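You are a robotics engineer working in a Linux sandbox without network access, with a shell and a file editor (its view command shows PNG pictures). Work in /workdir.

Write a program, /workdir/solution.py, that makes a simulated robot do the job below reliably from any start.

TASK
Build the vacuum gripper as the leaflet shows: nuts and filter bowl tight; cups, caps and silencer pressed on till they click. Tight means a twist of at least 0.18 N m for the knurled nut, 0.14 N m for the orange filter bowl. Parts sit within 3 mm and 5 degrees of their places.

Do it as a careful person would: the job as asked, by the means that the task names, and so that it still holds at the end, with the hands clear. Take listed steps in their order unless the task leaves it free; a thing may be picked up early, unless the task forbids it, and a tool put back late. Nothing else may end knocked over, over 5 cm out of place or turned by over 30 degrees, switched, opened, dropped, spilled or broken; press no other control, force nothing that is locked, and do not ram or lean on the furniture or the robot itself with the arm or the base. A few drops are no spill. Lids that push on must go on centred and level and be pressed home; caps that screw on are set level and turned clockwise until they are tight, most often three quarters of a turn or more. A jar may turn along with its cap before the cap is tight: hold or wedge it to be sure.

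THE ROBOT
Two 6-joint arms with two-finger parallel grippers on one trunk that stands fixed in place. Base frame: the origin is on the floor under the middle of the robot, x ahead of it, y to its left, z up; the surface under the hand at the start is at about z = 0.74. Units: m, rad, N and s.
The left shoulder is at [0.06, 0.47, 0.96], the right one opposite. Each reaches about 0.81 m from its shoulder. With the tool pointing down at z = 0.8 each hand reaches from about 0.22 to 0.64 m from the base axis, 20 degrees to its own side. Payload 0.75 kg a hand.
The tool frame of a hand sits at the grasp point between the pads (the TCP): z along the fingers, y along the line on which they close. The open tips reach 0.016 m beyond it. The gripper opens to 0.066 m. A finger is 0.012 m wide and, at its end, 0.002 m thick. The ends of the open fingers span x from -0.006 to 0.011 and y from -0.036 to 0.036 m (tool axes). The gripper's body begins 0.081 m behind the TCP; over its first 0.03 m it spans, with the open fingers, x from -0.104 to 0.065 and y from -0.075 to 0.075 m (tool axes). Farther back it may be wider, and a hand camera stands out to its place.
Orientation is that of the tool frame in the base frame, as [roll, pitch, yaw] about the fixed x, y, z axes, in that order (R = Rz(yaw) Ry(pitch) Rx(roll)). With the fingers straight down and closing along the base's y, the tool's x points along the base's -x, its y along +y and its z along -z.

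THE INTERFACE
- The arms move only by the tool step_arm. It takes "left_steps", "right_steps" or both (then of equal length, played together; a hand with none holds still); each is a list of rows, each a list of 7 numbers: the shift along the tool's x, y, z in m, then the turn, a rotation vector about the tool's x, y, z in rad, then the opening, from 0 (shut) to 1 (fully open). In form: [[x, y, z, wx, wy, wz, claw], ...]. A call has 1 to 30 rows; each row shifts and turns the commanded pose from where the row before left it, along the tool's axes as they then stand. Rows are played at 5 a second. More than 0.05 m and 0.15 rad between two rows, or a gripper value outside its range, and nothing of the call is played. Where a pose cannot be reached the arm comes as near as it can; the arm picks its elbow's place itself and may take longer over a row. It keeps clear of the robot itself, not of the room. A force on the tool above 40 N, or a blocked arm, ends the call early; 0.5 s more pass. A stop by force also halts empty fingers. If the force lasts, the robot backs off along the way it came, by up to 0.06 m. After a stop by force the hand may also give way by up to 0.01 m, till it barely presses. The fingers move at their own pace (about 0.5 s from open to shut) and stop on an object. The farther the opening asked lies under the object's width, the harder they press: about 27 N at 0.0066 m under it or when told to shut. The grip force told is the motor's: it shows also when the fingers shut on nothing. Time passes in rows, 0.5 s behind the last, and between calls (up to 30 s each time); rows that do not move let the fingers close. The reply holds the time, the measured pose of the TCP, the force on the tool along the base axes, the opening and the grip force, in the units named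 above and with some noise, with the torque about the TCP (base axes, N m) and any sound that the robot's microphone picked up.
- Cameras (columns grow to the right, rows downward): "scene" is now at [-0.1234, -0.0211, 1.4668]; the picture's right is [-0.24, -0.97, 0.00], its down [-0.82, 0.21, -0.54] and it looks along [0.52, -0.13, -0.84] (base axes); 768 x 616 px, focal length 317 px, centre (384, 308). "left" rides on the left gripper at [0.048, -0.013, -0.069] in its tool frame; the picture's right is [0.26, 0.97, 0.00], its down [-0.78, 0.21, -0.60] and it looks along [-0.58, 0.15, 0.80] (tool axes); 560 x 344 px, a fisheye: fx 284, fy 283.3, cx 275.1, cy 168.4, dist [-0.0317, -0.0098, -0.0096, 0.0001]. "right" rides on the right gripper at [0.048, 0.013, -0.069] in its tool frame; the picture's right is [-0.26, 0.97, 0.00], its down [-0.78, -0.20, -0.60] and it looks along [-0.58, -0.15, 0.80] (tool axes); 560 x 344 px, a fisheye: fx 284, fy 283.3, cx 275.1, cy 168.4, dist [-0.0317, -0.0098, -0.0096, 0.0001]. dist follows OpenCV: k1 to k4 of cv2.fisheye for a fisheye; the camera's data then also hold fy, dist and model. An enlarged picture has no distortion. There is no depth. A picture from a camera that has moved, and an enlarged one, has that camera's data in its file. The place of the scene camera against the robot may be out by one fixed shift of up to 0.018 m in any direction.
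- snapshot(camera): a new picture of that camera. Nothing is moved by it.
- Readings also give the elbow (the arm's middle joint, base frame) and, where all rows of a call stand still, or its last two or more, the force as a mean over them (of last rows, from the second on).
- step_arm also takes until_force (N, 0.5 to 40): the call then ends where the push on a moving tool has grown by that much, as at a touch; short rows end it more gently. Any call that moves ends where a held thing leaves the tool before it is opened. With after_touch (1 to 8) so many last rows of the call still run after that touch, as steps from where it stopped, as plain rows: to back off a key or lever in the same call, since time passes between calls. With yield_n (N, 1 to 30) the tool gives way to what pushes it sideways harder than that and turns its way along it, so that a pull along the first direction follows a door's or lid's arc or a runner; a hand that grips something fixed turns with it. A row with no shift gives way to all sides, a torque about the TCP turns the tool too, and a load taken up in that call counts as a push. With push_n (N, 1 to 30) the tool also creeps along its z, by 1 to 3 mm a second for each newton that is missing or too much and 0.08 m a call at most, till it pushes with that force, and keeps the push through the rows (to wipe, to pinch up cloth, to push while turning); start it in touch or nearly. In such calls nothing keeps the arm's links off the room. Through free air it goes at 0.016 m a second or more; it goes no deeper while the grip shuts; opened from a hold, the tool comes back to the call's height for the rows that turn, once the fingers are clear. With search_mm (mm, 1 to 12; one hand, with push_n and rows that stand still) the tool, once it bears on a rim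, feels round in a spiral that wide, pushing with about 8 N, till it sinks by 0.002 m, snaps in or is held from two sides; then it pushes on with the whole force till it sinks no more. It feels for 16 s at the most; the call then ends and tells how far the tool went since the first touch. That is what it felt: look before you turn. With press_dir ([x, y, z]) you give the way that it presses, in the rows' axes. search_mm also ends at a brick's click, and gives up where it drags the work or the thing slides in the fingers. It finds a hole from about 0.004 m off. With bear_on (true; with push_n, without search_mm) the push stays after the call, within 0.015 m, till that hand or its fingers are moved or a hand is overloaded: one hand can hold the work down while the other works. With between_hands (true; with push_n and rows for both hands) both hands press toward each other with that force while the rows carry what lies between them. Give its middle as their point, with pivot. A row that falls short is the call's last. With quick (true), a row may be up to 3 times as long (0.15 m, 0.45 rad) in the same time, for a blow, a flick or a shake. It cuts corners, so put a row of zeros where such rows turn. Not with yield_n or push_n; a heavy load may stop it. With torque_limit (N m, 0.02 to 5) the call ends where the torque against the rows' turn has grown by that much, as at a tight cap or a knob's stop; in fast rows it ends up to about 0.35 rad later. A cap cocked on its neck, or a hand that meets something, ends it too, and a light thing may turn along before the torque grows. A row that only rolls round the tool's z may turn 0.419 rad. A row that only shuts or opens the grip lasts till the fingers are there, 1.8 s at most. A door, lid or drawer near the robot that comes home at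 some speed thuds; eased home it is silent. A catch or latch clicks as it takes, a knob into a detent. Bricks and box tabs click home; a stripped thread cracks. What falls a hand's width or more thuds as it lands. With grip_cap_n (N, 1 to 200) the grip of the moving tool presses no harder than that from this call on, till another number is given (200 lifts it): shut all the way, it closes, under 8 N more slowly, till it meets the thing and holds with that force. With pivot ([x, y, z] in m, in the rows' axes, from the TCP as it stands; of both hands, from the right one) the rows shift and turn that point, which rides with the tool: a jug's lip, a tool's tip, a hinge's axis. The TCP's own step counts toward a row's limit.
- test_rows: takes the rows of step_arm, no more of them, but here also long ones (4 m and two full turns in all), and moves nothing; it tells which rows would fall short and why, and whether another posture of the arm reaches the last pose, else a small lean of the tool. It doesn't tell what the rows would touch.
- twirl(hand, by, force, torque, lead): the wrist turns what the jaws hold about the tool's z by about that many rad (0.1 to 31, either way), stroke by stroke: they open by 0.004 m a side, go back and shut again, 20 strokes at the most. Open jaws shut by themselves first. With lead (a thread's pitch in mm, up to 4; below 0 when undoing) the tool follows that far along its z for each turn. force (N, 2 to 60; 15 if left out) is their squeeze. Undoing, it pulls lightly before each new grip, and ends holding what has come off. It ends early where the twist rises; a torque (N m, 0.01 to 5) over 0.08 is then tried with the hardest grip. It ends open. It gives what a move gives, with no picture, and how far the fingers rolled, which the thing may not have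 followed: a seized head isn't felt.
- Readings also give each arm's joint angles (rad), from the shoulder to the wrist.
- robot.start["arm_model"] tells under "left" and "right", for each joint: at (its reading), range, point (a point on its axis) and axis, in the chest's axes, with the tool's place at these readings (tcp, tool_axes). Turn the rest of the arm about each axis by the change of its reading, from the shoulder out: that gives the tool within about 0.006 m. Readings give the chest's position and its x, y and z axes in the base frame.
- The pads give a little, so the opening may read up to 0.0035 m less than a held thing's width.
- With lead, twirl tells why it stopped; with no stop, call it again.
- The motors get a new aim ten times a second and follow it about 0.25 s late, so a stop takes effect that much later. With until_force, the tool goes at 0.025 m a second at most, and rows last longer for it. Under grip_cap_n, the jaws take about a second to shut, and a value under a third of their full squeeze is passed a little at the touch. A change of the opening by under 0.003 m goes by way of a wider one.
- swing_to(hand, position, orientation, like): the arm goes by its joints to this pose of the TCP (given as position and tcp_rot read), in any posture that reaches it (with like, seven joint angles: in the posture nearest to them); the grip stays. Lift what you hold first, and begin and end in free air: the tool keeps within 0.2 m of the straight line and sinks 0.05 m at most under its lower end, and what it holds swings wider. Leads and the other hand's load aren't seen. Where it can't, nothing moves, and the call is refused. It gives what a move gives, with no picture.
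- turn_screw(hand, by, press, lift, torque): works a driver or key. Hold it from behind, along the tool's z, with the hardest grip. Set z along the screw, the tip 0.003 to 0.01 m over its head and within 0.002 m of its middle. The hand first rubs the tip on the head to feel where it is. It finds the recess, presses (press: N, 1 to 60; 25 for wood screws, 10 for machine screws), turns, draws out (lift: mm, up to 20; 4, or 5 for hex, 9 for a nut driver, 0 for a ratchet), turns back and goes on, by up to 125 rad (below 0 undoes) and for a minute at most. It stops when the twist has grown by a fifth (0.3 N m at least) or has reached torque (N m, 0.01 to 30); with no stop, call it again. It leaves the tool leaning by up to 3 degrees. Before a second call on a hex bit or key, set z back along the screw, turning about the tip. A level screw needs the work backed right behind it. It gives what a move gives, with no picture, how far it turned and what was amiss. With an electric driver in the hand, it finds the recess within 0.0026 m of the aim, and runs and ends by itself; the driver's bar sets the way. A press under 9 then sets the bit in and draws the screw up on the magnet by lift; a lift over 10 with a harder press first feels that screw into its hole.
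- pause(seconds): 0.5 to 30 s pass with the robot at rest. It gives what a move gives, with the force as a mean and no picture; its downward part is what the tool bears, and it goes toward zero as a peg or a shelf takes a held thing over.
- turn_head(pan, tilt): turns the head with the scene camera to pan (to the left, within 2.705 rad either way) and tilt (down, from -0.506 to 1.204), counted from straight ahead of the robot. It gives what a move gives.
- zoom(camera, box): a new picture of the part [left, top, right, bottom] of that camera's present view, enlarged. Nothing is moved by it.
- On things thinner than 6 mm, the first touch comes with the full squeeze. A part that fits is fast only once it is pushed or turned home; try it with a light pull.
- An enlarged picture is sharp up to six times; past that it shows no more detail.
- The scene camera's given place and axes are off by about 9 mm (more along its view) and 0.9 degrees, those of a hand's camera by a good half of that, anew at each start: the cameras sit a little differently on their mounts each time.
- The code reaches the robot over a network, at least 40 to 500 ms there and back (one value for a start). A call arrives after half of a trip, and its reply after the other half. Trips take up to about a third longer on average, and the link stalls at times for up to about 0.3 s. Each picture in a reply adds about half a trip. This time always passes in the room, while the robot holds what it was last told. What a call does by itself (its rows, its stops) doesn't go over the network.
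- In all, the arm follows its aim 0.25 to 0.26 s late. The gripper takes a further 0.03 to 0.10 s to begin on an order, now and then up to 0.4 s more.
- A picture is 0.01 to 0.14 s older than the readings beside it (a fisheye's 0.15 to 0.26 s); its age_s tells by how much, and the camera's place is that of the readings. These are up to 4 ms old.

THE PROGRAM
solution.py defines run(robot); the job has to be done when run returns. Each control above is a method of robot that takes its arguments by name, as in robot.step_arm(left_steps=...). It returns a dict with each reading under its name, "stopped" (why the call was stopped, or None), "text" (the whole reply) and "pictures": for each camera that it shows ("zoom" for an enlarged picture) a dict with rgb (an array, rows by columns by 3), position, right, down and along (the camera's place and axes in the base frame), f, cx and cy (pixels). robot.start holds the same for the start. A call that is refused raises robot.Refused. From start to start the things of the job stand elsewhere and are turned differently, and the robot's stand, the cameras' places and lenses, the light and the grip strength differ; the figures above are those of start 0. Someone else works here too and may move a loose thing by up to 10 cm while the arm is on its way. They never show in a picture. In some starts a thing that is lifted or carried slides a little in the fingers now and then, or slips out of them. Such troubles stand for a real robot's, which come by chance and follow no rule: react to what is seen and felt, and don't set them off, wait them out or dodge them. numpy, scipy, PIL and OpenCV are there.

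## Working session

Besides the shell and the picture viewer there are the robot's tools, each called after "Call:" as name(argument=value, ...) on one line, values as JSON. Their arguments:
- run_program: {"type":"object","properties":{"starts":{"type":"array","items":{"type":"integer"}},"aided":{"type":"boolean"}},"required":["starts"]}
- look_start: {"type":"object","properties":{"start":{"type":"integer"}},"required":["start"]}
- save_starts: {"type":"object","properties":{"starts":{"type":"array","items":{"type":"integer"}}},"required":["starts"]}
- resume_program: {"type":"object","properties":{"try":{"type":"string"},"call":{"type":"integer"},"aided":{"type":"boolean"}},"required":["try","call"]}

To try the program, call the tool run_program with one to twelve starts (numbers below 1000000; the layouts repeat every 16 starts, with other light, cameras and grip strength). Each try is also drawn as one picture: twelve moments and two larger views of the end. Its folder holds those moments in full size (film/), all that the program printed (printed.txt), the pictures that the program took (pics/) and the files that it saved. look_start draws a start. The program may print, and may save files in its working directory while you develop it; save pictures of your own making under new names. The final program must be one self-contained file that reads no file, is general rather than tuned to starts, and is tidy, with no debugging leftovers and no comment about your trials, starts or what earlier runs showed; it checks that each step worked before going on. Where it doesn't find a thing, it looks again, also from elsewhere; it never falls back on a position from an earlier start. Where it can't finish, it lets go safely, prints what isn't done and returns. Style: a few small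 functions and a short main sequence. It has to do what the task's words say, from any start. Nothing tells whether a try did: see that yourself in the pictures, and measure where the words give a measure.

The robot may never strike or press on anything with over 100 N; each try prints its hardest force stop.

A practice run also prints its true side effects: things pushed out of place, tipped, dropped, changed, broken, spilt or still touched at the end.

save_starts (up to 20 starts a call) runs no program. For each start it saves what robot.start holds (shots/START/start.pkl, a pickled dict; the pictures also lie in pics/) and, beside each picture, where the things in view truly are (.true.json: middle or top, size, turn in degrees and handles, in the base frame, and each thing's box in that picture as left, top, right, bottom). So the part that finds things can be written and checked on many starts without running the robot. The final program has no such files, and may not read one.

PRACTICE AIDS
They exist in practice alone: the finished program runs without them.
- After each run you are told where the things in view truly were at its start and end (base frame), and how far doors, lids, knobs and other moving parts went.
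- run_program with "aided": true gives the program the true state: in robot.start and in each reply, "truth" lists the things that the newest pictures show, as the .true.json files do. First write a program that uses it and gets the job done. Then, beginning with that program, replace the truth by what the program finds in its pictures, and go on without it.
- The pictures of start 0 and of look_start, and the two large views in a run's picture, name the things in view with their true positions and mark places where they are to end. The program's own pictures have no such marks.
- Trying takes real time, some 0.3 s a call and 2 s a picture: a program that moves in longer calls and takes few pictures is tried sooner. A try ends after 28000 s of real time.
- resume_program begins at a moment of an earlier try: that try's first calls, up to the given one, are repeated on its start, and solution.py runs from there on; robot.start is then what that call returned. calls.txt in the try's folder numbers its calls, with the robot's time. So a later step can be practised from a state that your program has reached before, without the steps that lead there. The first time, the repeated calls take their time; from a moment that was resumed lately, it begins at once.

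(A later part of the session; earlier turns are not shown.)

```bash
cd /workdir; cat dev/geo.py dev/model.py
```

```text
import contextlib
import copy
import itertools

import cv2
import numpy as np
from scipy.spatial import ConvexHull
from scipy.spatial.transform import Rotation

MM = 0.001
UP = np.array([0.0, 0.0, 1.0])


# ---------------------------------------------------------------- geometry

def unit(v):
    v = np.asarray(v, float)
    return v / (np.linalg.norm(v, axis=-1, keepdims=True) + 1e-12)


def distance(a, b):
    return np.linalg.norm(a - b, axis=-1)


def rot(v):
    v = np.array(v, float)
    return Rotation.from_rotvec(v.reshape(-1, 3)).as_matrix().reshape(*v.shape, 3)


def about(axis, angle):
    """Rotations about the x, y or z axis (0, 1, 2)."""
    return rot(np.multiply.outer(angle, np.eye(3)[axis]))


def rotvec(R):
    return Rotation.from_matrix(R).as_rotvec()


def frame(R=None, p=(0, 0, 0)):
    R = np.eye(3) if R is None else R
    T = np.zeros((*R.shape[:-2], 4, 4))
    T[..., :3, :3], T[..., :3, 3], T[..., 3, 3] = R, p, 1
    return T


def inv(T):
    return np.linalg.inv(T)


def apply(T, P):
    return np.asarray(P) @ T[:3, :3].T + T[:3, 3]


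def shifted(T, shift):
    return frame(None, shift) @ T


def grid(*axes):
    return np.stack(np.meshgrid(*axes, indexing="ij"), -1).reshape(-1, len(axes))


def steps(span, step):
    return step * np.arange(-round(span / step), round(span / step) + 1)


def nudge(T, x):
    """T shifted by x[:3] and turned about its own origin by x[3:], both in the outer axes."""
    return frame(rot(x[3:]) @ T[:3, :3], T[:3, 3] + x[:3])


def gap(A, B):
    """The x for which nudge(A, x) is B."""
    return np.r_[B[:3, 3] - A[:3, 3], rotvec(B[:3, :3] @ A[:3, :3].T)]


def likeness(A, B):
    """3 where the poses A are turned just as B is, down to -1 where they are half a turn apart."""
    return np.einsum("...ij,ij", A[..., :3, :3], B[:3, :3])


def turn_between(a, b):
    """The rotation vector of the shortest turn from direction a to direction b."""
    c = np.cross(a, b)
    if np.linalg.norm(c) < 1e-9:
        return np.zeros(3) if np.dot(a, b) > 0 else np.pi * unit(np.cross(a, [0.6, 0.8, 0.01]))
    return unit(c) * np.arctan2(np.linalg.norm(c), np.dot(a, b))


def along(axis, p):
    """A frame at p whose z is the given axis."""
    return frame(rot(turn_between(UP, axis)), p)


def doubt_in(R, shift, turn, pivot=(0, 0, 0)):
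    """A covariance in a camera's axes, from how far a thing may shift along and turn about the axes R through its pivot."""
    axes = np.kron(np.eye(2), R)
    axes[:3, 3:] = np.cross(pivot, R.T).T
    return axes @ np.diag(np.r_[shift, turn] ** 2) @ axes.T


class View:
    """One picture with its lens; T is the camera's pose as the robot reads it."""

    def __init__(self, pic):
        self.rgb = np.asarray(pic["rgb"], np.float32)
        axes = np.column_stack([pic["right"], pic["down"], pic["along"]])
        self.T = frame(Rotation.from_matrix(axes).as_matrix(), pic["position"])
        self.f = np.array([pic["f"], pic.get("fy", pic["f"])])
        self.c = np.array([pic["cx"], pic["cy"]]) - 0.5
        self.k = pic["dist"] if pic.get("model") == "fisheye" else None
        self.smooth = {}

    def bend(self, angle):
        return angle * np.polyval([*self.k[::-1], 1.0], angle ** 2)

    def project(self, P):
        P = np.asarray(P, float)
        if self.k is None:
            return P[..., :2] / np.maximum(P[..., 2:], 1e-4) * self.f + self.c
        r = np.linalg.norm(P[..., :2], axis=-1, keepdims=True) + 1e-12
        return P[..., :2] / r * self.bend(np.minimum(np.arctan2(r, P[..., 2:]), 1.2)) * self.f + self.c

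    def rays(self, uv):
        m = (np.asarray(uv, float) - self.c) / self.f
        r = np.linalg.norm(m, axis=-1, keepdims=True) + 1e-12
        if self.k is None:
            angle = np.arctan(r)
        else:
            table = np.linspace(0, 1.25, 400)
            angle = np.interp(r, self.bend(table), table)
        return np.concatenate([m / r * np.sin(angle), np.cos(angle)], axis=-1)

    def holds(self, uv, margin=3):
        h, w = self.rgb.shape[:2]
        ok = (uv[..., 0] > margin) & (uv[..., 0] < w - 1 - margin) & (uv[..., 1] > margin) & (uv[..., 1] < h - 1 - margin)
        return ok if self.k is None else ok & (np.linalg.norm((uv - self.c) / self.f, axis=-1) < 0.95)

    def colours(self, uv, blur=0.7):
        if blur not in self.smooth:
            self.smooth[blur] = cv2.GaussianBlur(self.rgb, (0, 0), blur)
        flat = np.asarray(uv, np.float32).reshape(-1, 2)
        grid = np.resize(flat, (len(flat) // 1000 + 1, 1000, 2))
        out = cv2.remap(self.smooth[blur], grid, None, cv2.INTER_LINEAR, borderMode=cv2.BORDER_REPLICATE)
        return out.reshape(-1, 3)[:len(flat)].reshape(*np.shape(uv)[:-1], 3)


class Solid:
    """A turned shape about z. Its profile (radius, height in mm) runs from the foot round the outside to the top and
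    down any bore; corners listed in `faint` make no edge worth following."""

    CELL = 0.1 * MM

    def __init__(self, profile, faint=()):
        self.profile = np.array(profile, float) * MM
        self.faint = faint
        self.radius = self.profile[:, 0].max()
        self.low, self.high = self.profile[:, 1].min(), self.profile[:, 1].max()
        self.middle = np.array([0, 0, (self.low + self.high) / 2])
        self.reach = np.hypot(self.radius, (self.high - self.low) / 2)
        cells = np.round((self.profile - [0, self.low]) / self.CELL).astype(np.int32) + [0, 4]
        filled = cv2.fillPoly(np.zeros(cells.max(0)[::-1] + 5, np.uint8), [cells], 1)
        self.filled = cv2.erode(filled, np.ones((3, 3), np.uint8)) > 0

    def contains(self, P):
        r = np.round(np.hypot(P[..., 0], P[..., 1]) / self.CELL).astype(int)
        z = np.round((P[..., 2] - self.low) / self.CELL).astype(int) + 4
        return self.filled[np.clip(z, 0, self.filled.shape[0] - 1), np.minimum(r, self.filled.shape[1] - 1)]

    def hides(self, P, eye):
        """Which of the points P this shape hides from the eye."""
        d = unit(eye - P)
        nearest = ((self.middle - P) * d).sum(1)
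        miss = np.linalg.norm(P + nearest[:, None] * d - self.middle, axis=1)
        near = (miss < self.reach) & (nearest > -self.reach)
        start = np.maximum(nearest[near] - self.reach, 0.3 * MM)
        s = np.linspace(start, nearest[near] + self.reach, 60).T
        hidden = np.zeros(len(P), bool)
        hidden[near] = self.contains(P[near, None] + s[..., None] * d[near, None]).any(1)
        return hidden

    def edges(self, eye, step):
        """Points on the rims and outlines that the eye sees, and the direction of the edge at each."""
        points, tangents = [], []
        for i, (r, z) in enumerate(self.profile):
            if r > 0 and i not in self.faint:
                t = np.linspace(0, 2 * np.pi, max(12, int(2 * np.pi * r / step)), endpoint=False)
                points.append(np.column_stack([r * np.cos(t), r * np.sin(t), z + 0 * t]))
                tangents.append(np.column_stack([-np.sin(t), np.cos(t), 0 * t]))
        rho, phi = np.hypot(eye[0], eye[1]) + 1e-9, np.arctan2(eye[1], eye[0])
        for (r0, z0), (r1, z1) in zip(self.profile, self.profile[1:]):
            if z1 - z0 < 1.5 * MM:
                continue
            cos = (r0 + (r1 - r0) * (eye[2] - z0) / (z1 - z0)) / rho
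            if abs(cos) < 1:
                n = max(2, int(np.hypot(r1 - r0, z1 - z0) / step))
                s = (np.arange(n)[:, None] + 0.5) / n
                for t in phi + np.arccos(cos) * np.array([-1, 1]):
                    a, b = (np.array([r * np.cos(t), r * np.sin(t), z]) for r, z in ((r0, z0), (r1, z1)))
                    points.append(a + s * (b - a))
                    tangents.append(np.tile(unit(b - a), (n, 1)))
        P, D = np.vstack(points), np.vstack(tangents)
        seen = ~self.hides(P, eye)
        return P[seen], D[seen]


def line_edges(corners, step):
    points, tangents = [], []
    for a, b in zip(corners, corners[1:]):
        n = max(2, int(np.linalg.norm(b - a) / step))
        points.append(a + (np.arange(n)[:, None] + 0.5) / n * (b - a))
        tangents.append(np.tile(unit(b - a), (n, 1)))
    return np.vstack(points), np.vstack(tangents)


def edge_normals(view, P, D):
    uv = view.project(P)
    t = unit(view.project(P + 1e-4 * D) - uv)
    return uv, np.column_stack([-t[:, 1], t[:, 0]])


def edge_strength(view, uv, normals, reach, blur=0.7):
    """How sharply the colour changes across each edge point, at half-pixel steps up to `reach` either side."""
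    offsets = np.arange(-reach, reach + 0.01, 0.5)
    wide = np.r_[offsets[0] - 0.5, offsets, offsets[-1] + 0.5]
    c = view.colours(uv[:, None] + wide[None, :, None] * normals[:, None], blur)
    return offsets, np.linalg.norm(c[:, 2:] - c[:, :-2], axis=2)


def nearest_edges(view, uv, normals, spread):
    """For each point: the offset in pixels of the likeliest edge along its normal, and a weight from 0 to 1."""
    offsets, g = edge_strength(view, uv, normals, np.ceil(2.5 * spread) + 1, 0.7 if spread < 3 else 1.2)
    peak = (g[:, 1:-1] >= g[:, :-2]) & (g[:, 1:-1] > g[:, 2:])
    merit = np.tanh(g[:, 1:-1] / 25) * peak * np.exp(-0.5 * (offsets[1:-1] / (1.5 * spread)) ** 2)
    k = merit.argmax(1) + 1
    a, b, c = (g[np.arange(len(g)), k + i] for i in (-1, 0, 1))
    fine = np.clip(0.25 * (a - c) / np.minimum(a - 2 * b + c, -1e-6), -0.3, 0.3)
    return offsets[k] + fine, np.clip((b - 4) / 12, 0, 1) * (merit.max(1) > 0)
from geo import *

# ---------------------------------------------------------------- the things, in mm

PLATE_TOP, MAT_TOP, TABLE_TOP = 0.766, 0.748, 0.740
STUDS = [(x, y) for y in (38, -38) for x in (-75, 75)]
NIPPLES = [(0, 44), (0, -44)]
FILTER, EXHAUST = (-28, 0), (30, 0)

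STUD = Solid([(0, 0.2), (4.83, 0.2), (4.83, 14.57), (4.95, 14.57), (4.95, 28.07), (3.5, 29.85), (3.5, 38.36), (2.4, 40),
              (1.6, 40), (0, 40)], faint=(2,))
SCREW = Solid([(0, 0), (5.35, 0), (4.3, 0.55), (0, 0.55)])
NIPPLE = Solid([(0, 0), (6.5, 0), (6.5, 1.4), (6.5, 2.8), (6.5, 4.2), (4.2, 4.2), (4.2, 11.37), (3, 12.92), (1.86, 12.92),
                (0, 12.92)], faint=(1, 2, 3, 4, 5))
BOSS = Solid([(0, 0.2), (13.5, 0.2), (13.5, 7.1), (12.7, 7.92), (8.26, 7.92), (7.45, 7.1), (7.45, 0.3), (0, 0.3)])
PORT = Solid([(0, 0.2), (8, 0.2), (8, 7.27), (7, 7.75), (7, 10.4), (4.26, 10.5), (3.7, 9.5), (3.7, 3), (0, 3)], faint=(6, 7))
FITTINGS = [(solid, np.array([x, y, 0]) * MM) for solid, places in (
    (STUD, STUDS), (SCREW, [(x, y) for x in (-40, 40) for y in (-48, 48)]), (NIPPLE, NIPPLES), (BOSS, [FILTER]),
    (PORT, [EXHAUST])) for x, y in places]
PLATE_HALF = np.array([99.28, 59.08]) * MM
MAT_MIDDLE, MAT_HALF = np.array([0, -47.5]) * MM, np.array([398, 158.5]) * MM
PEGS = np.array([(x, y, 4.2, 6) for x in (-230, -170) for y in (53, -11)] + [(-300, 23.5, 11.5, 6), (200, -156, 8.5, 10)]
                + [(x, y, 3, 7) for x in (174.5, 252) for y in (63, -13.5)]) * MM
LABEL = grid([-66, 66], [-198, -178], [-18]) * MM
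MAT_COLOUR = np.array([95, 125, 146])
PITCH, PAD = 1.5 * MM, 10.5 * MM
FINGER_OUTLINE = np.array([(-15.54, 2.79, -15), (-4.84, -0.28, 15.8), (4.84, -0.13, 16.2), (4.84, 1.4, 16.29),
                           (9.09, 11.08, -5)]) * MM


class Kind:
    """A kind of part. `hold` is the height at which to grip it. `heights` are those of its foot over the plate where it
    clears all at its seat, where it would stop if it missed its fitting, where it rests when put on, and where it is
    home. `colour` gives the ranges of log(red / green), log(blue / green) and log(green / the mat's green)."""

    def __init__(self, name, solid, seats, hold, heights, colour, clicks=False, twist=0.0, either_way=False):
        self.name, self.solid, self.hold, self.width = name, solid, hold * MM, 2 * solid.radius
        self.seats = np.array([(x, y, heights[3]) for x, y in seats]) * MM
        self.clear, self.rim, self.thread = (np.array(heights[:3]) - heights[3]) * MM
        self.colour, self.clicks, self.twist, self.either_way = np.array(colour), clicks, twist, either_way


CARTRIDGE = Kind("filter cartridge", Solid([(0, 0), (6, 0), (7, 1), (7, 25), (6, 26), (0, 26)], faint=(1, 4)),
                 [FILTER], 20, (8, 8, 0.2, 0.2), [(-0.06, 0.04), (-0.05, 0.1), (-0.1, 2)], either_way=True)
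BOWL = Kind("filter bowl",
            Solid([(14, 0), (17.4, 0), (17.4, 12), (17, 12), (17, 31), (14, 33), (0, 33), (0, 30), (14, 30)], faint=(3, 8)),
            [FILTER], 23, (26, 9, 4.7, 0.2), [(0.18, 0.7), (-1.3, -0.4), (-0.7, 2)], twist=0.14)
SPACER = Kind("spacer", Solid([(5.3, 0), (9.4, 0), (9.4, 15.6), (9, 16), (5.75, 16), (5.3, 15.5)], faint=(0, 2, 5)),
              STUDS, 10, (40, 40, 0, 0), [(-3, -0.35), (0.4, 3), (-2.5, 2)], either_way=True)
NUT = Kind("nut", Solid([(5.2, 0), (8, 0), (8, 3), (13.25, 3), (13.25, 12), (5.2, 12)], faint=(0, 1, 2)),
           STUDS, 8.5, (40, 40, 25, 16), [(-0.15, 0.16), (-0.8, -0.1), (-0.7, 2)], twist=0.18)
CAP = Kind("cap", Solid([(4.45, 0), (7.95, 0), (7.95, 14.5), (6.45, 16), (0, 16), (0, 10), (4.45, 10)], faint=(6,)),
           NIPPLES, 10, (13, 13, 4, 4), [(0.7, 3), (-0.25, 0.3), (-2, 2)], clicks=True)
SILENCER = Kind("silencer",
                Solid([(0, 0), (3.7, 0), (3.7, 8), (7, 8), (8, 9.4), (8, 33.8), (6.55, 36), (0, 36)], faint=(2, 3)),
                [EXHAUST], 26, (10.5, 10.5, 1.5, 1.5), [(0.2, 0.38), (-0.6, -0.33), (-1.3, -0.15)], clicks=True)
CUP = Kind("cup", Solid([(4.2, 0), (8, 0), (8.65, 0.7), (8.65, 9.4), (18, 12.9), (18, 14), (12, 17.7), (20, 24.6), (20, 26),
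                         (18.9, 26), (11, 19.5), (3.65, 18)], faint=(1, 9)),
           STUDS, 24, (40, 40, 30, 30), [(-0.2, 0.2), (0.05, 0.5), (-4, -0.7)], clicks=True)
KINDS = [CARTRIDGE, BOWL, SPACER, NUT, CAP, SILENCER, CUP]


def plate_edges(eye, step, solids=FITTINGS):
    corners = np.array([(-1, -1), (1, -1), (1, 1), (-1, 1), (-1, -1)]) * PLATE_HALF
    found = [line_edges(np.column_stack([corners, np.full(5, -0.9 * MM)]), 3 * step)]
    for solid, p in solids:
        P, D = solid.edges(eye - p, step)
        found.append((P + p, D))
    P, D = (np.vstack(x) for x in zip(*found))
    seen = np.ones(len(P), bool)
    for solid, p in solids:
        if solid.high > 3 * MM:
            seen &= ~solid.hides(P - p, eye - p)
    return P[seen], D[seen]


def finger_edges(width):
    """The outline of both fingertips, running so that each edge's normal in a picture points out of the finger."""
    P, D = line_edges(FINGER_OUTLINE + [0, width / 2, 0], 0.7 * MM)
    return np.vstack([P, P * [1, -1, 1]]), np.vstack([-D, D * [1, -1, 1]])


def finger_blocks(width):
    """Each finger as two convex blocks: their corners in the hand's frame."""
    tip = [(x, y, 16.3) for x in (-4.9, 4.9) for y in (-0.3, 1.4)] + [(x, y, -45) for x in (-26, 17) for y in (5.7, 29)]
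    root = [(x, y, z) for x, z in ((-24, -40), (14, -24), (27, -30), (33, -45), (33, -80), (-30, -80)) for y in (5.5, 29)]
    return [(np.array(block) * MM + [0, width / 2, 0]) * [1, side, 1] for block in (tip, root) for side in (1, -1)]


def past_fingers(P, eye, width):
    """Which points (in the hand's frame) the eye sees past the fingers."""
    free = np.ones(len(P), bool)
    for block, margin in zip(finger_blocks(width), np.array([0.3, 0.3, -4, -4]) * MM):
        planes = ConvexHull(block).equations
        start, slope = planes[:, :3] @ eye + planes[:, 3] - margin, (P - eye) @ planes[:, :3].T
        with np.errstate(divide="ignore", invalid="ignore"):
            crossing = -start / slope
        free &= np.where(slope < 0, crossing, 0).max(1) > np.where(slope >= 0, crossing, 1).min(1).clip(max=1)
    return free


def hand_points(width, camera_side):
    """Points all over the underside of the hand, and how far each is to keep from other things."""
    def lining(corners):
        hull = ConvexHull(corners)
        pairs = {tuple(sorted(face[[i, i - 1]])) for face in hull.simplices for i in range(3)}
        return np.vstack([line_edges(corners[list(pair)], 7 * MM)[0] for pair in pairs] + [corners])

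    boxes = [((-33, 33), (-75, 75), (-105, -81)), ((-106, -58), (-24, 24), (-150, -100)), ((-35, 35), (-32, 32), (-210, -130))]
    camera = [(x, 13 * camera_side + y, z) for x, z in ((56, -63), (39, -75), (67, -79), (52, -92)) for y in (-12, 12)]
    P = np.vstack([lining(block) for block in finger_blocks(width) + [grid(*box) * MM for box in boxes] + [np.array(camera) * MM]])
    P = P[np.unique(np.round(P / (6 * MM)), axis=0, return_index=True)[1]]
    P = np.vstack([P, *(block[:4] for block in finger_blocks(width)[:2])])
    return P, np.interp(P[:, 2], [-0.1, -0.05, 0.016], [0.012, 0.006, 0.0005])
```

```bash
cd /workdir; cat dev/sight.py dev/arm.py
```

```text
from model import *

# ---------------------------------------------------------------- fitting shapes to pictures


def fit_edges(view, edges, T, spreads, sigma, free=None):
    """Move the pose T (thing in the camera's axes) till the thing's edges lie on those of the picture.

    Gives the pose, the share of edge points that found their edge, and the pose's covariance."""
    prior, weight = T, np.linalg.inv(sigma) if np.ndim(sigma) == 2 else np.diag(1 / np.asarray(sigma, float) ** 2)
    for spread in spreads:
        P, D = edges(inv(T)[:3, 3])
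        P, D = apply(T, P), D @ T[:3, :3].T
        uv, n = edge_normals(view, P, D)
        use = view.holds(uv) & (P[:, 2] > 0.01) & (True if free is None else free(P))
        if use.sum() < 15:
            return prior, 0.0, np.linalg.inv(weight)
        P, uv, n = P[use], uv[use], n[use]
        r, sure = nearest_edges(view, uv, n, spread)
        slope = np.column_stack([((view.project(P + e) - uv) * n).sum(1) for e in 1e-5 * np.eye(3)]) / 1e-5
        J = np.hstack([slope, np.cross(P - T[:3, 3], slope)])
        x, x0 = np.zeros(6), gap(T, prior)
        for _ in range(5):
            w = sure / (1 + ((r - J @ x) / (0.7 * spread)) ** 2) ** 2 / spread ** 2 / 4
            H = J.T @ (J * w[:, None]) + weight
            x = np.linalg.solve(H, J.T @ (w * r) + weight @ x0)
        T = nudge(T, x)
    return T, np.mean((np.abs(r - J @ x) < spreads[-1]) * sure), np.linalg.inv(H)


def best_moves(view, P, D, moves, blur, count=1):
    """Of the given moves (4 x 4 each), those that best lay the edge points P on the picture's edges, each in its own way."""
    uv, n = edge_normals(view, P, D)
    use = view.holds(uv, -30)
    if not use.any():
        return moves[:1]
    uv = view.project(np.einsum("tij,pj->tpi", moves[:, :3, :3], P[use], optimize=True) + moves[:, None, :3, 3])
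    across = n[use] * max(1, 0.7 * blur)
    step = np.linalg.norm(view.colours(uv + across, blur) - view.colours(uv - across, blur), axis=2)
    score, best = (np.tanh(step / 25) * view.holds(uv)).sum(1), []
    for _ in range(count):
        best.append(score.argmax())
        score[((uv - uv[best[-1]]) ** 2).sum((1, 2)) <= use.sum() * (4 * blur) ** 2] = -1
    return moves[best]


def fit_fingers(view, width, mount):
    """The camera's true pose in the frame of the fingers, from their dark tips in its picture."""
    P, D = finger_edges(width)
    T = inv(mount)
    shifts = grid(*[steps(0.02, 0.0018)] * 3)
    _, n = edge_normals(view, apply(T, P[::3]), D[::3] @ T[:3, :3].T)
    uv = view.project(apply(T, P[::3]) + shifts[:, None])
    outside, inside = (view.colours(uv + side * 4 * n, 2.0).max(2) + 10 for side in (1, -1))
    score, fits = np.tanh(np.log(outside / inside)).mean(1), []
    for _ in range(5):
        shift = shifts[score.argmax()]
        score[np.linalg.norm(shifts - shift, axis=1) < 0.003] = -1
        fits.append(fit_edges(view, lambda eye: (P, D), nudge(T, np.r_[shift, 0, 0, 0]), [7, 5, 4, 3, 2, 1.5, 1, 1],
                              [0.005] * 3 + [0.008] * 3))
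    T, share, _ = max(fits, key=lambda fit: fit[1])
    return inv(T), share


def top_view(view, eye, z, xs, ys):
    """The level plane at height z as the view shows it, over the grid xs by ys."""
    uv = view.project(apply(inv(eye), grid(xs, ys, [z])))
    return (view.colours(uv) * view.holds(uv)[:, None]).reshape(len(xs), len(ys), 3)


def find_plate(view):
    """Roughly, the plate's pose in the scene camera's axes: a grey oblong on the blue-green mat."""
    eye, cell = view.T, 0.002
    xs, ys = np.arange(0.2, 0.8, cell), np.arange(-0.6, 0.6, cell)
    rgb = top_view(view, eye, PLATE_TOP, xs, ys)
    teal = (rgb[..., 1] + rgb[..., 2] - 2 * rgb[..., 0]) / (rgb.sum(2) + 30)
    teal = np.float32(teal > 0.6 * np.percentile(teal, 85))
    found = []
    for yaw in steps(0.6, 0.05) - np.pi / 2:
        local = np.abs(grid(steps(0.14, cell), steps(0.14, cell)) @ rot([0, 0, yaw])[:2, :2])
        out = (local - PLATE_HALF).max(1).reshape(141, 141)
        inner, ring = (out < 0) & (out > -0.02), (out > 0) & (out < 0.025)
        score = cv2.filter2D(teal, -1, ring / ring.sum() - inner / inner.sum(), borderType=cv2.BORDER_CONSTANT)
        i, j = np.unravel_index(score.argmax(), score.shape)
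        found.append((score.max(), yaw, xs[i], ys[j]))
    _, yaw, x, y = max(found)
    return inv(eye) @ frame(rot([0, 0, yaw]), [x, y, PLATE_TOP])


def seek_plate(view, T, solids, turn, shift, free=None):
    """Fit the plate from a guess T that may be off by the angle `turn`, as the camera sees it, and by `shift`."""
    ray, pixel, fits = unit(T[:3, 3]), np.linalg.norm(T[:3, 3]) / view.f[0], []
    across, axes = steps(turn, 3 / view.f[0]), along(ray, 0)[:3, :3]
    moves = frame(rot(grid(across, across, steps(max(turn, 0.03), 0.035)) @ axes.T))
    for way in (np.zeros(3), *axes.T[::-1], *-axes.T[::-1]):
        guess = shifted(T, shift * way)
        guess = frame(rot(turn_between(guess[:3, 3], ray))) @ guess
        P, D = plate_edges(inv(guess)[:3, 3], 6 * pixel, solids)
        for move in best_moves(view, apply(guess, P), D @ guess[:3, :3].T, moves, 1.5, 3):
            fits.append(fit_edges(view, lambda eye: plate_edges(eye, 3 * pixel, solids), move @ guess,
                                  [8, 8, 6, 6, 4, 4, 3, 2, 1.5, 1, 1], [0.02] * 3 + [max(0.015, turn / 2)] * 3, free))
            if fits[-1][1] > 0.65:
                return fits[-1]
    return max(fits, key=lambda fit: fit[1])


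def shifts_in(R, xs, ys, zs):
    """All these shifts along the axes R, as moves."""
    shifts = grid(xs, ys, zs) @ R.T
    return frame(np.tile(np.eye(3), (len(shifts), 1, 1)), shifts)


def seek_shape(view, edges, T, moves, doubt, free):
    """Fit a shape from a guess T that may be off by any of the moves; `doubt` is how far it may then stray."""
    pixel = np.linalg.norm(T[:3, 3]) / view.f[0]
    P, D = edges(inv(T)[:3, 3], MM)
    P, D = apply(T, P), D @ T[:3, :3].T
    blur = max(1.5, round(0.4 * MM / pixel, 1))
    T = best_moves(view, P[free(P)], D[free(P)], moves, blur)[0] @ T
    return fit_edges(view, lambda eye: edges(eye, 2.5 * pixel), T, blur * np.array([2.5, 2, 1.5, 1, 0.8, 0.7]), doubt, free)
from sight import *

# ---------------------------------------------------------------- the arms

JOINTS = [0, 1, 3, 4, 5, 6]
SAFE_HEIGHT, WIDE_OPEN = 0.885, 0.066
DECK_FRONT, DECK_TOP = 0.195, 0.835
MIDDLE = frame(None, [0.5, 0, PLATE_TOP])
DRAG = np.array([0.0022, 0.0145, 0.005, 0.002, 0.002, 0.002])


class Trouble(Exception):
    """A step did not go as it should."""


def tool_axes(heading, tilt, roll=0.0):
    """Fingers down, then tipped forward by `tilt` toward `heading`; the camera is on the side of the shoulder."""
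    return about(2, heading) @ about(1, np.pi - tilt) @ about(2, roll)


class Chain:
    """An arm as waist, dip of the upper arm, bend of the elbow, and roll, pitch and roll of the wrist."""

    def __init__(self, model, chest):
        points = np.array([*model["point"], model["tcp"]])[[1, 3, 5, 7]] + chest
        self.shoulder, self.links = points[0], np.linalg.norm(np.diff(points, axis=0), axis=1)
        self.signs = np.where([1, 0, 0, 1, 0, 1], np.sign(model["axis"][0][2]), 1)
        at = np.array(model["at"])[JOINTS] * self.signs
        self.zero = at - self.joints(frame(np.transpose(model["tool_axes"]), points[3]), at[3])
        self.zero[3:] = 0
        self.low, self.high = np.array(model["range"])[JOINTS].T - self.zero
        self.least = np.where(np.arange(6) == 2, 0.3, self.low + 0.01)

    def pose(self, q):
        upper = about(2, q[0]) @ about(1, q[1])
        fore = upper @ about(1, q[2])
        R = fore @ about(0, q[3]) @ about(1, q[4]) @ about(0, q[5]) @ about(1, np.pi / 2)
        return frame(R, self.shoulder + self.links @ [upper[:, 0], fore[:, 0], R[:, 2]])

    def joints(self, T, roll=0.0):
        """The joints for one pose or many, with the forearm rolled less than a quarter turn from `roll`."""
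        a, b, c = self.links
        x, y, z = np.moveaxis(T[..., :3, 3] - c * T[..., :3, 2] - self.shoulder, -1, 0)
        bend = np.arccos(np.clip((x * x + y * y + z * z - a * a - b * b) / (2 * a * b), -1, 1))
        waist, dip = np.arctan2(y, x), -np.arctan2(z, np.hypot(x, y)) - np.arctan2(b * np.sin(bend), a + b * np.cos(bend))
        W = about(1, -dip - bend) @ about(2, -waist) @ T[..., :3, :3] @ about(1, -np.pi / 2)
        s = np.where(np.cos(np.arctan2(W[..., 1, 0], -W[..., 2, 0]) - roll) > 0, 1, -1)
        return np.stack([waist, dip, bend, np.arctan2(s * W[..., 1, 0], -s * W[..., 2, 0]),
                         s * np.arccos(np.clip(W[..., 0, 0], -1, 1)), np.arctan2(s * W[..., 0, 1], s * W[..., 0, 2])], -1)


class Arm:
    """One arm with its camera. Poses are those of the real fingers in the bench's frame: the arm learns how they
    differ from its readings (a shift of its foot, an offset in each joint, a shift of the hand) from the plate."""

    def __init__(self, robot, side):
        self.robot, self.side, self.sounds, self.front = robot, side, "", 0.5
        self.load = self.held = self.last_view = None
        self.trace = []  # dev
        self.chain = Chain(robot.start["arm_model"][side], robot.start["chest position"])
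        self.errors = np.r_[np.zeros(12), 0.0033, 0, -0.001, np.zeros(3)]
        self.doubt = np.diag(np.r_[0.02, 0.02, 0.008, 0.005, 0.005, 0.02, 0.01, 0.01, 0.01, 0.04, 0.04, 0.03,
                                   [0.002] * 3, [0.008] * 3] ** 2)
        self.note(robot.start)
        self.aim, self.sag, self.opening = self.q, np.array([0, -0.021, -0.009, 0, 0, 0]), WIDE_OPEN
        self.lens = View(robot.start["pictures"][side])
        self.mount = inv(self.hand) @ self.lens.T
        outward = np.sign(self.chain.shoulder[1])
        self.shell = hand_points(WIDE_OPEN, -outward)[0]
        self.parking = frame(tool_axes(0.4 * outward, 0), [0.3, 0.58 * outward, 1.02])

    def note(self, reply):
        axes = Rotation.from_euler("xyz", reply[self.side + "_tcp_rot"]).as_matrix()
        roll = reply[self.side + "_joint angles"][4] * self.chain.signs[3]
        self.q = self.chain.joints(frame(axes, reply[self.side + "_position"]), roll)
        self.width, self.force, self.torque = (reply[self.side + key] for key in ("_gripper_width", "_contact_force", "_ft_torque"))
        self.sounds += " ".join(line for line in reply["text"].splitlines() if "heard" in line)

    @staticmethod
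    def foot(errors):
        return nudge(MIDDLE, errors[:6]) @ inv(MIDDLE)

    def hand_at(self, q, errors=None):
        errors = self.errors if errors is None else errors
        return self.foot(errors) @ self.chain.pose(q + errors[6:12]) @ nudge(np.eye(4), errors[12:])

    def joints_for(self, hand, roll=0.0):
        tool = inv(self.foot(self.errors)) @ hand @ inv(nudge(np.eye(4), self.errors[12:]))
        return self.chain.joints(tool, roll) - self.errors[6:12]

    @property
    def hand(self):
        return self.hand_at(self.q)

    @property
    def eye(self):
        return self.hand @ self.mount

    @property
    def shoulder(self):
        return apply(self.foot(self.errors), self.chain.shoulder)

    @property
    def clicked(self):
        return self.sounds.rfind("snap") > self.sounds.rfind("pop")

    def holds(self, kind):
        return abs(self.width - kind.width + 0.0015) < 0.004

    def strain(self, hands):
        """How awkward each pose is for the arm: 0 at ease, 1 at the edge of what it can hold well."""
        q = self.joints_for(hands)
        spare = np.minimum(self.chain.high - q, q - self.chain.low) / [0.3, 0.1, 0.3, 0.3, 0.3, 0.3]
        bend, roll, pitch = np.moveaxis(q[..., 2:5], -1, 0)
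        return np.max([1.4 - spare.min(-1), (0.75 - bend) / 0.27, (abs(roll) - 0.6) / 0.7, (0.7 - pitch) / 0.35, 0 * bend], axis=0)

    def within_reach(self, hand, front=np.inf):
        """The pose, drawn back toward the shoulder as far as the reach requires, and till it is short of x = front."""
        wrist = apply(hand, [0, 0, -self.chain.links[2]]) - self.shoulder
        out = unit(wrist * [1, 1, 0])
        return shifted(hand, -out * max(0, wrist @ out - np.sqrt(0.588 ** 2 - wrist[2] ** 2), (hand[0, 3] - front) / abs(out[0])))

    def under_deck(self, hands):
        """How far each pose would have to rise for the hand to be well clear of the robot's deck."""
        x, z = np.moveaxis((inv(self.foot(self.errors)) @ hands)[..., [0, 2], :] @ np.c_[self.shell, np.ones(len(self.shell))].T, -2, 0)
        return np.where(x < DECK_FRONT + 0.015, DECK_TOP + 0.015 - z, 0).max(-1, initial=0)

    def raised(self, hand, height=SAFE_HEIGHT):
        hand = self.within_reach(shifted(hand, UP * max(0, height - hand[2, 3])))
        return shifted(hand, UP * self.under_deck(hand))

    def miss(self, hand):
        return gap(self.hand, hand)

    def learn(self, plate, seen, doubt):
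        """Take in that the camera sees the plate at the pose `seen`, with that covariance."""
        def surprise(errors):
            return gap(inv(self.hand_at(self.q, errors) @ self.mount) @ plate, seen)

        self.doubt += np.diag(np.r_[3e-4, 3e-4, 1e-4, 0, 0, 1e-3, [4e-4] * 3, [1.5e-3] * 3, np.zeros(6)] ** 2)
        noise = doubt + np.diag(np.r_[[1.5e-4] * 3, [1.5e-3] * 3] ** 2)
        errors = self.errors
        for _ in range(3):
            left = surprise(errors)
            J = np.column_stack([left - surprise(errors + e) for e in 1e-5 * np.eye(18)]) / 1e-5
            gain = self.doubt @ J.T @ np.linalg.inv(J @ self.doubt @ J.T + noise)
            errors = self.errors + gain @ (left + J @ (errors - self.errors))
        self.errors, self.doubt = errors, self.doubt - gain @ J @ self.doubt

    def swing(self, hand):
        """Go by the joints to the pose, if there is such a way. After it the motors' aim is exactly known."""
        aim = self.joints_for(hand) + self.sag
        T, like = self.chain.pose(aim), np.insert((aim + self.chain.zero) * self.chain.signs, 2, 0)
        with contextlib.suppress(self.robot.Refused):
            self.note(self.robot.swing_to(hand=self.side, position=T[:3, 3].tolist(), like=like.tolist(),
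                                          orientation=Rotation.from_matrix(T[:3, :3]).as_euler("xyz").tolist()))
            self.aim = aim

    def play(self, aims, pace=0.2, **options):
        """Send the motors through these joint aims on straight lines."""
        rows, T, turn = [], self.chain.pose(self.aim), 0.42 if options.get("quick") else 0.14
        for q in aims:
            start, way = T, gap(T, self.chain.pose(q))
            n = int(max(np.linalg.norm(way[:3]) / (0.2 * pace), np.linalg.norm(way[3:]) / turn)) + 1
            for i in range(1, n + 1):
                row = inv(T) @ nudge(start, way * i / n)
                rows.append([*row[:3, 3].tolist(), *rotvec(row[:3, :3]).tolist(), float(min(1, self.opening / WIDE_OPEN))])
                T = T @ row
        for i in range(0, len(rows), 30):
            reply = self.robot.step_arm(**{self.side + "_steps": rows[i:i + 30]}, **options)
            self.note(reply)
            if reply["stopped"] or "out of reach" in reply["text"]:
                self.aim = self.q
                raise Trouble(reply["stopped"] or "a pose was out of reach")
        self.aim = aims[-1]

    def move(self, *hands, **options):
        """Go through these poses, allowing for the sag of the joints and for the friction that drags on them."""
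        aims, q = [], self.q
        for hand in hands:
            start, q = q, self.joints_for(hand, q[3])
            lag = self.sag + DRAG * np.clip((q - start) / 0.001, -1, 1)
            aims += [q + lag] if aims else [start + lag, q + lag]
        self.play(np.clip(aims, self.chain.least, self.chain.high - 0.01), **options)

    def allow(self, hand, share):
        """Put this share of what the joints are short of the pose down to their sag."""
        self.sag = np.clip(self.sag + share * (self.joints_for(hand, self.q[3]) - self.q), -0.07, 0.07)

    def lift(self, by, pace=0.1):
        self.move(self.raised(self.hand, self.hand[2, 3] + by), pace=pace)

    def travel(self, goal):
        """Up, across and down to the goal, keeping short of what stands behind the mat."""
        up, down = self.raised(self.hand), self.raised(goal)
        start, end = self.joints_for(up), self.joints_for(down)
        across = np.linspace(start, end, int(np.abs(end - start).max() / 0.15) + 2)
        across = [self.within_reach(self.raised(self.hand_at(q)), self.front) for q in across] if len(across) > 2 else []
        self.move(self.raised(self.hand, min(SAFE_HEIGHT, self.hand[2, 3] + 0.04)), up, *across, down, goal)
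        self.allow(goal, 0.7)

    def park(self):
        if distance(self.hand[:3, 3], self.parking[:3, 3]) > 0.07:
            self.travel(self.parking)
            self.swing(self.parking)

    def settle(self, hand, within):
        for _ in range(6):
            if np.linalg.norm(self.miss(hand)[:3] * [1, 1, 0.4]) < within:
                break
            self.move(hand, pace=0.05)
            self.allow(hand, 0.6)
            self.trace.append(self.miss(hand))  # dev

    def lower(self, hand, step, push=0.005):
        """Creep straight down to the pose, till a click, or till something holds the hand `push` above where it is sent.

        Gives the height that is left."""
        level = left = -self.miss(hand)[2]
        while left > 0.0007 and left - level < push + 0.005 * (self.force[2] < 7) and not self.clicked:
            level = min(level, left) - np.clip(left, 0.001, step)
            self.move(shifted(hand, level * UP), pace=0.04)
            left = -self.miss(hand)[2]
            self.allow(shifted(hand, max(left, level) * UP), 0.5 if left - level < 0.005 else 0)
            self.trace.append(np.r_[self.miss(hand)[:3], level, self.force[2] / 1000])  # dev
        return left

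    def grip(self, opening):
        self.opening = opening
        self.play([self.aim])

    def snapshot(self):
        self.play([self.aim])
        return View(self.robot.snapshot(camera=self.side)["pictures"][self.side])

    def zoom(self, middle, size):
        self.play([self.aim])
        u, v = np.clip(middle, size / 2, np.array(self.lens.rgb.shape[1::-1]) - size / 2)
        box = [float(x) for x in (u - size / 2, v - size / 2, u + size / 2, v + size / 2)]
        return View(self.robot.zoom(camera=self.side, box=box)["pictures"]["zoom"])

    def close_up(self, p, radius):
        p = apply(inv(self.eye), p)
        return self.zoom(self.lens.project(p), min(330, 2 * self.lens.f[0] * radius / np.linalg.norm(p)))

    def sees(self, P):
        """Which points, in the camera's axes, are not behind the fingers."""
        return past_fingers(apply(self.mount, P), self.mount[:3, 3], self.width)

    def sees_past_load(self, P):
        if self.load is None:
            return self.sees(P)
        eye = inv(self.held) @ self.mount
        return self.sees(P) & ~self.load.kind.solid.hides(apply(eye, P), eye[:3, 3])
```

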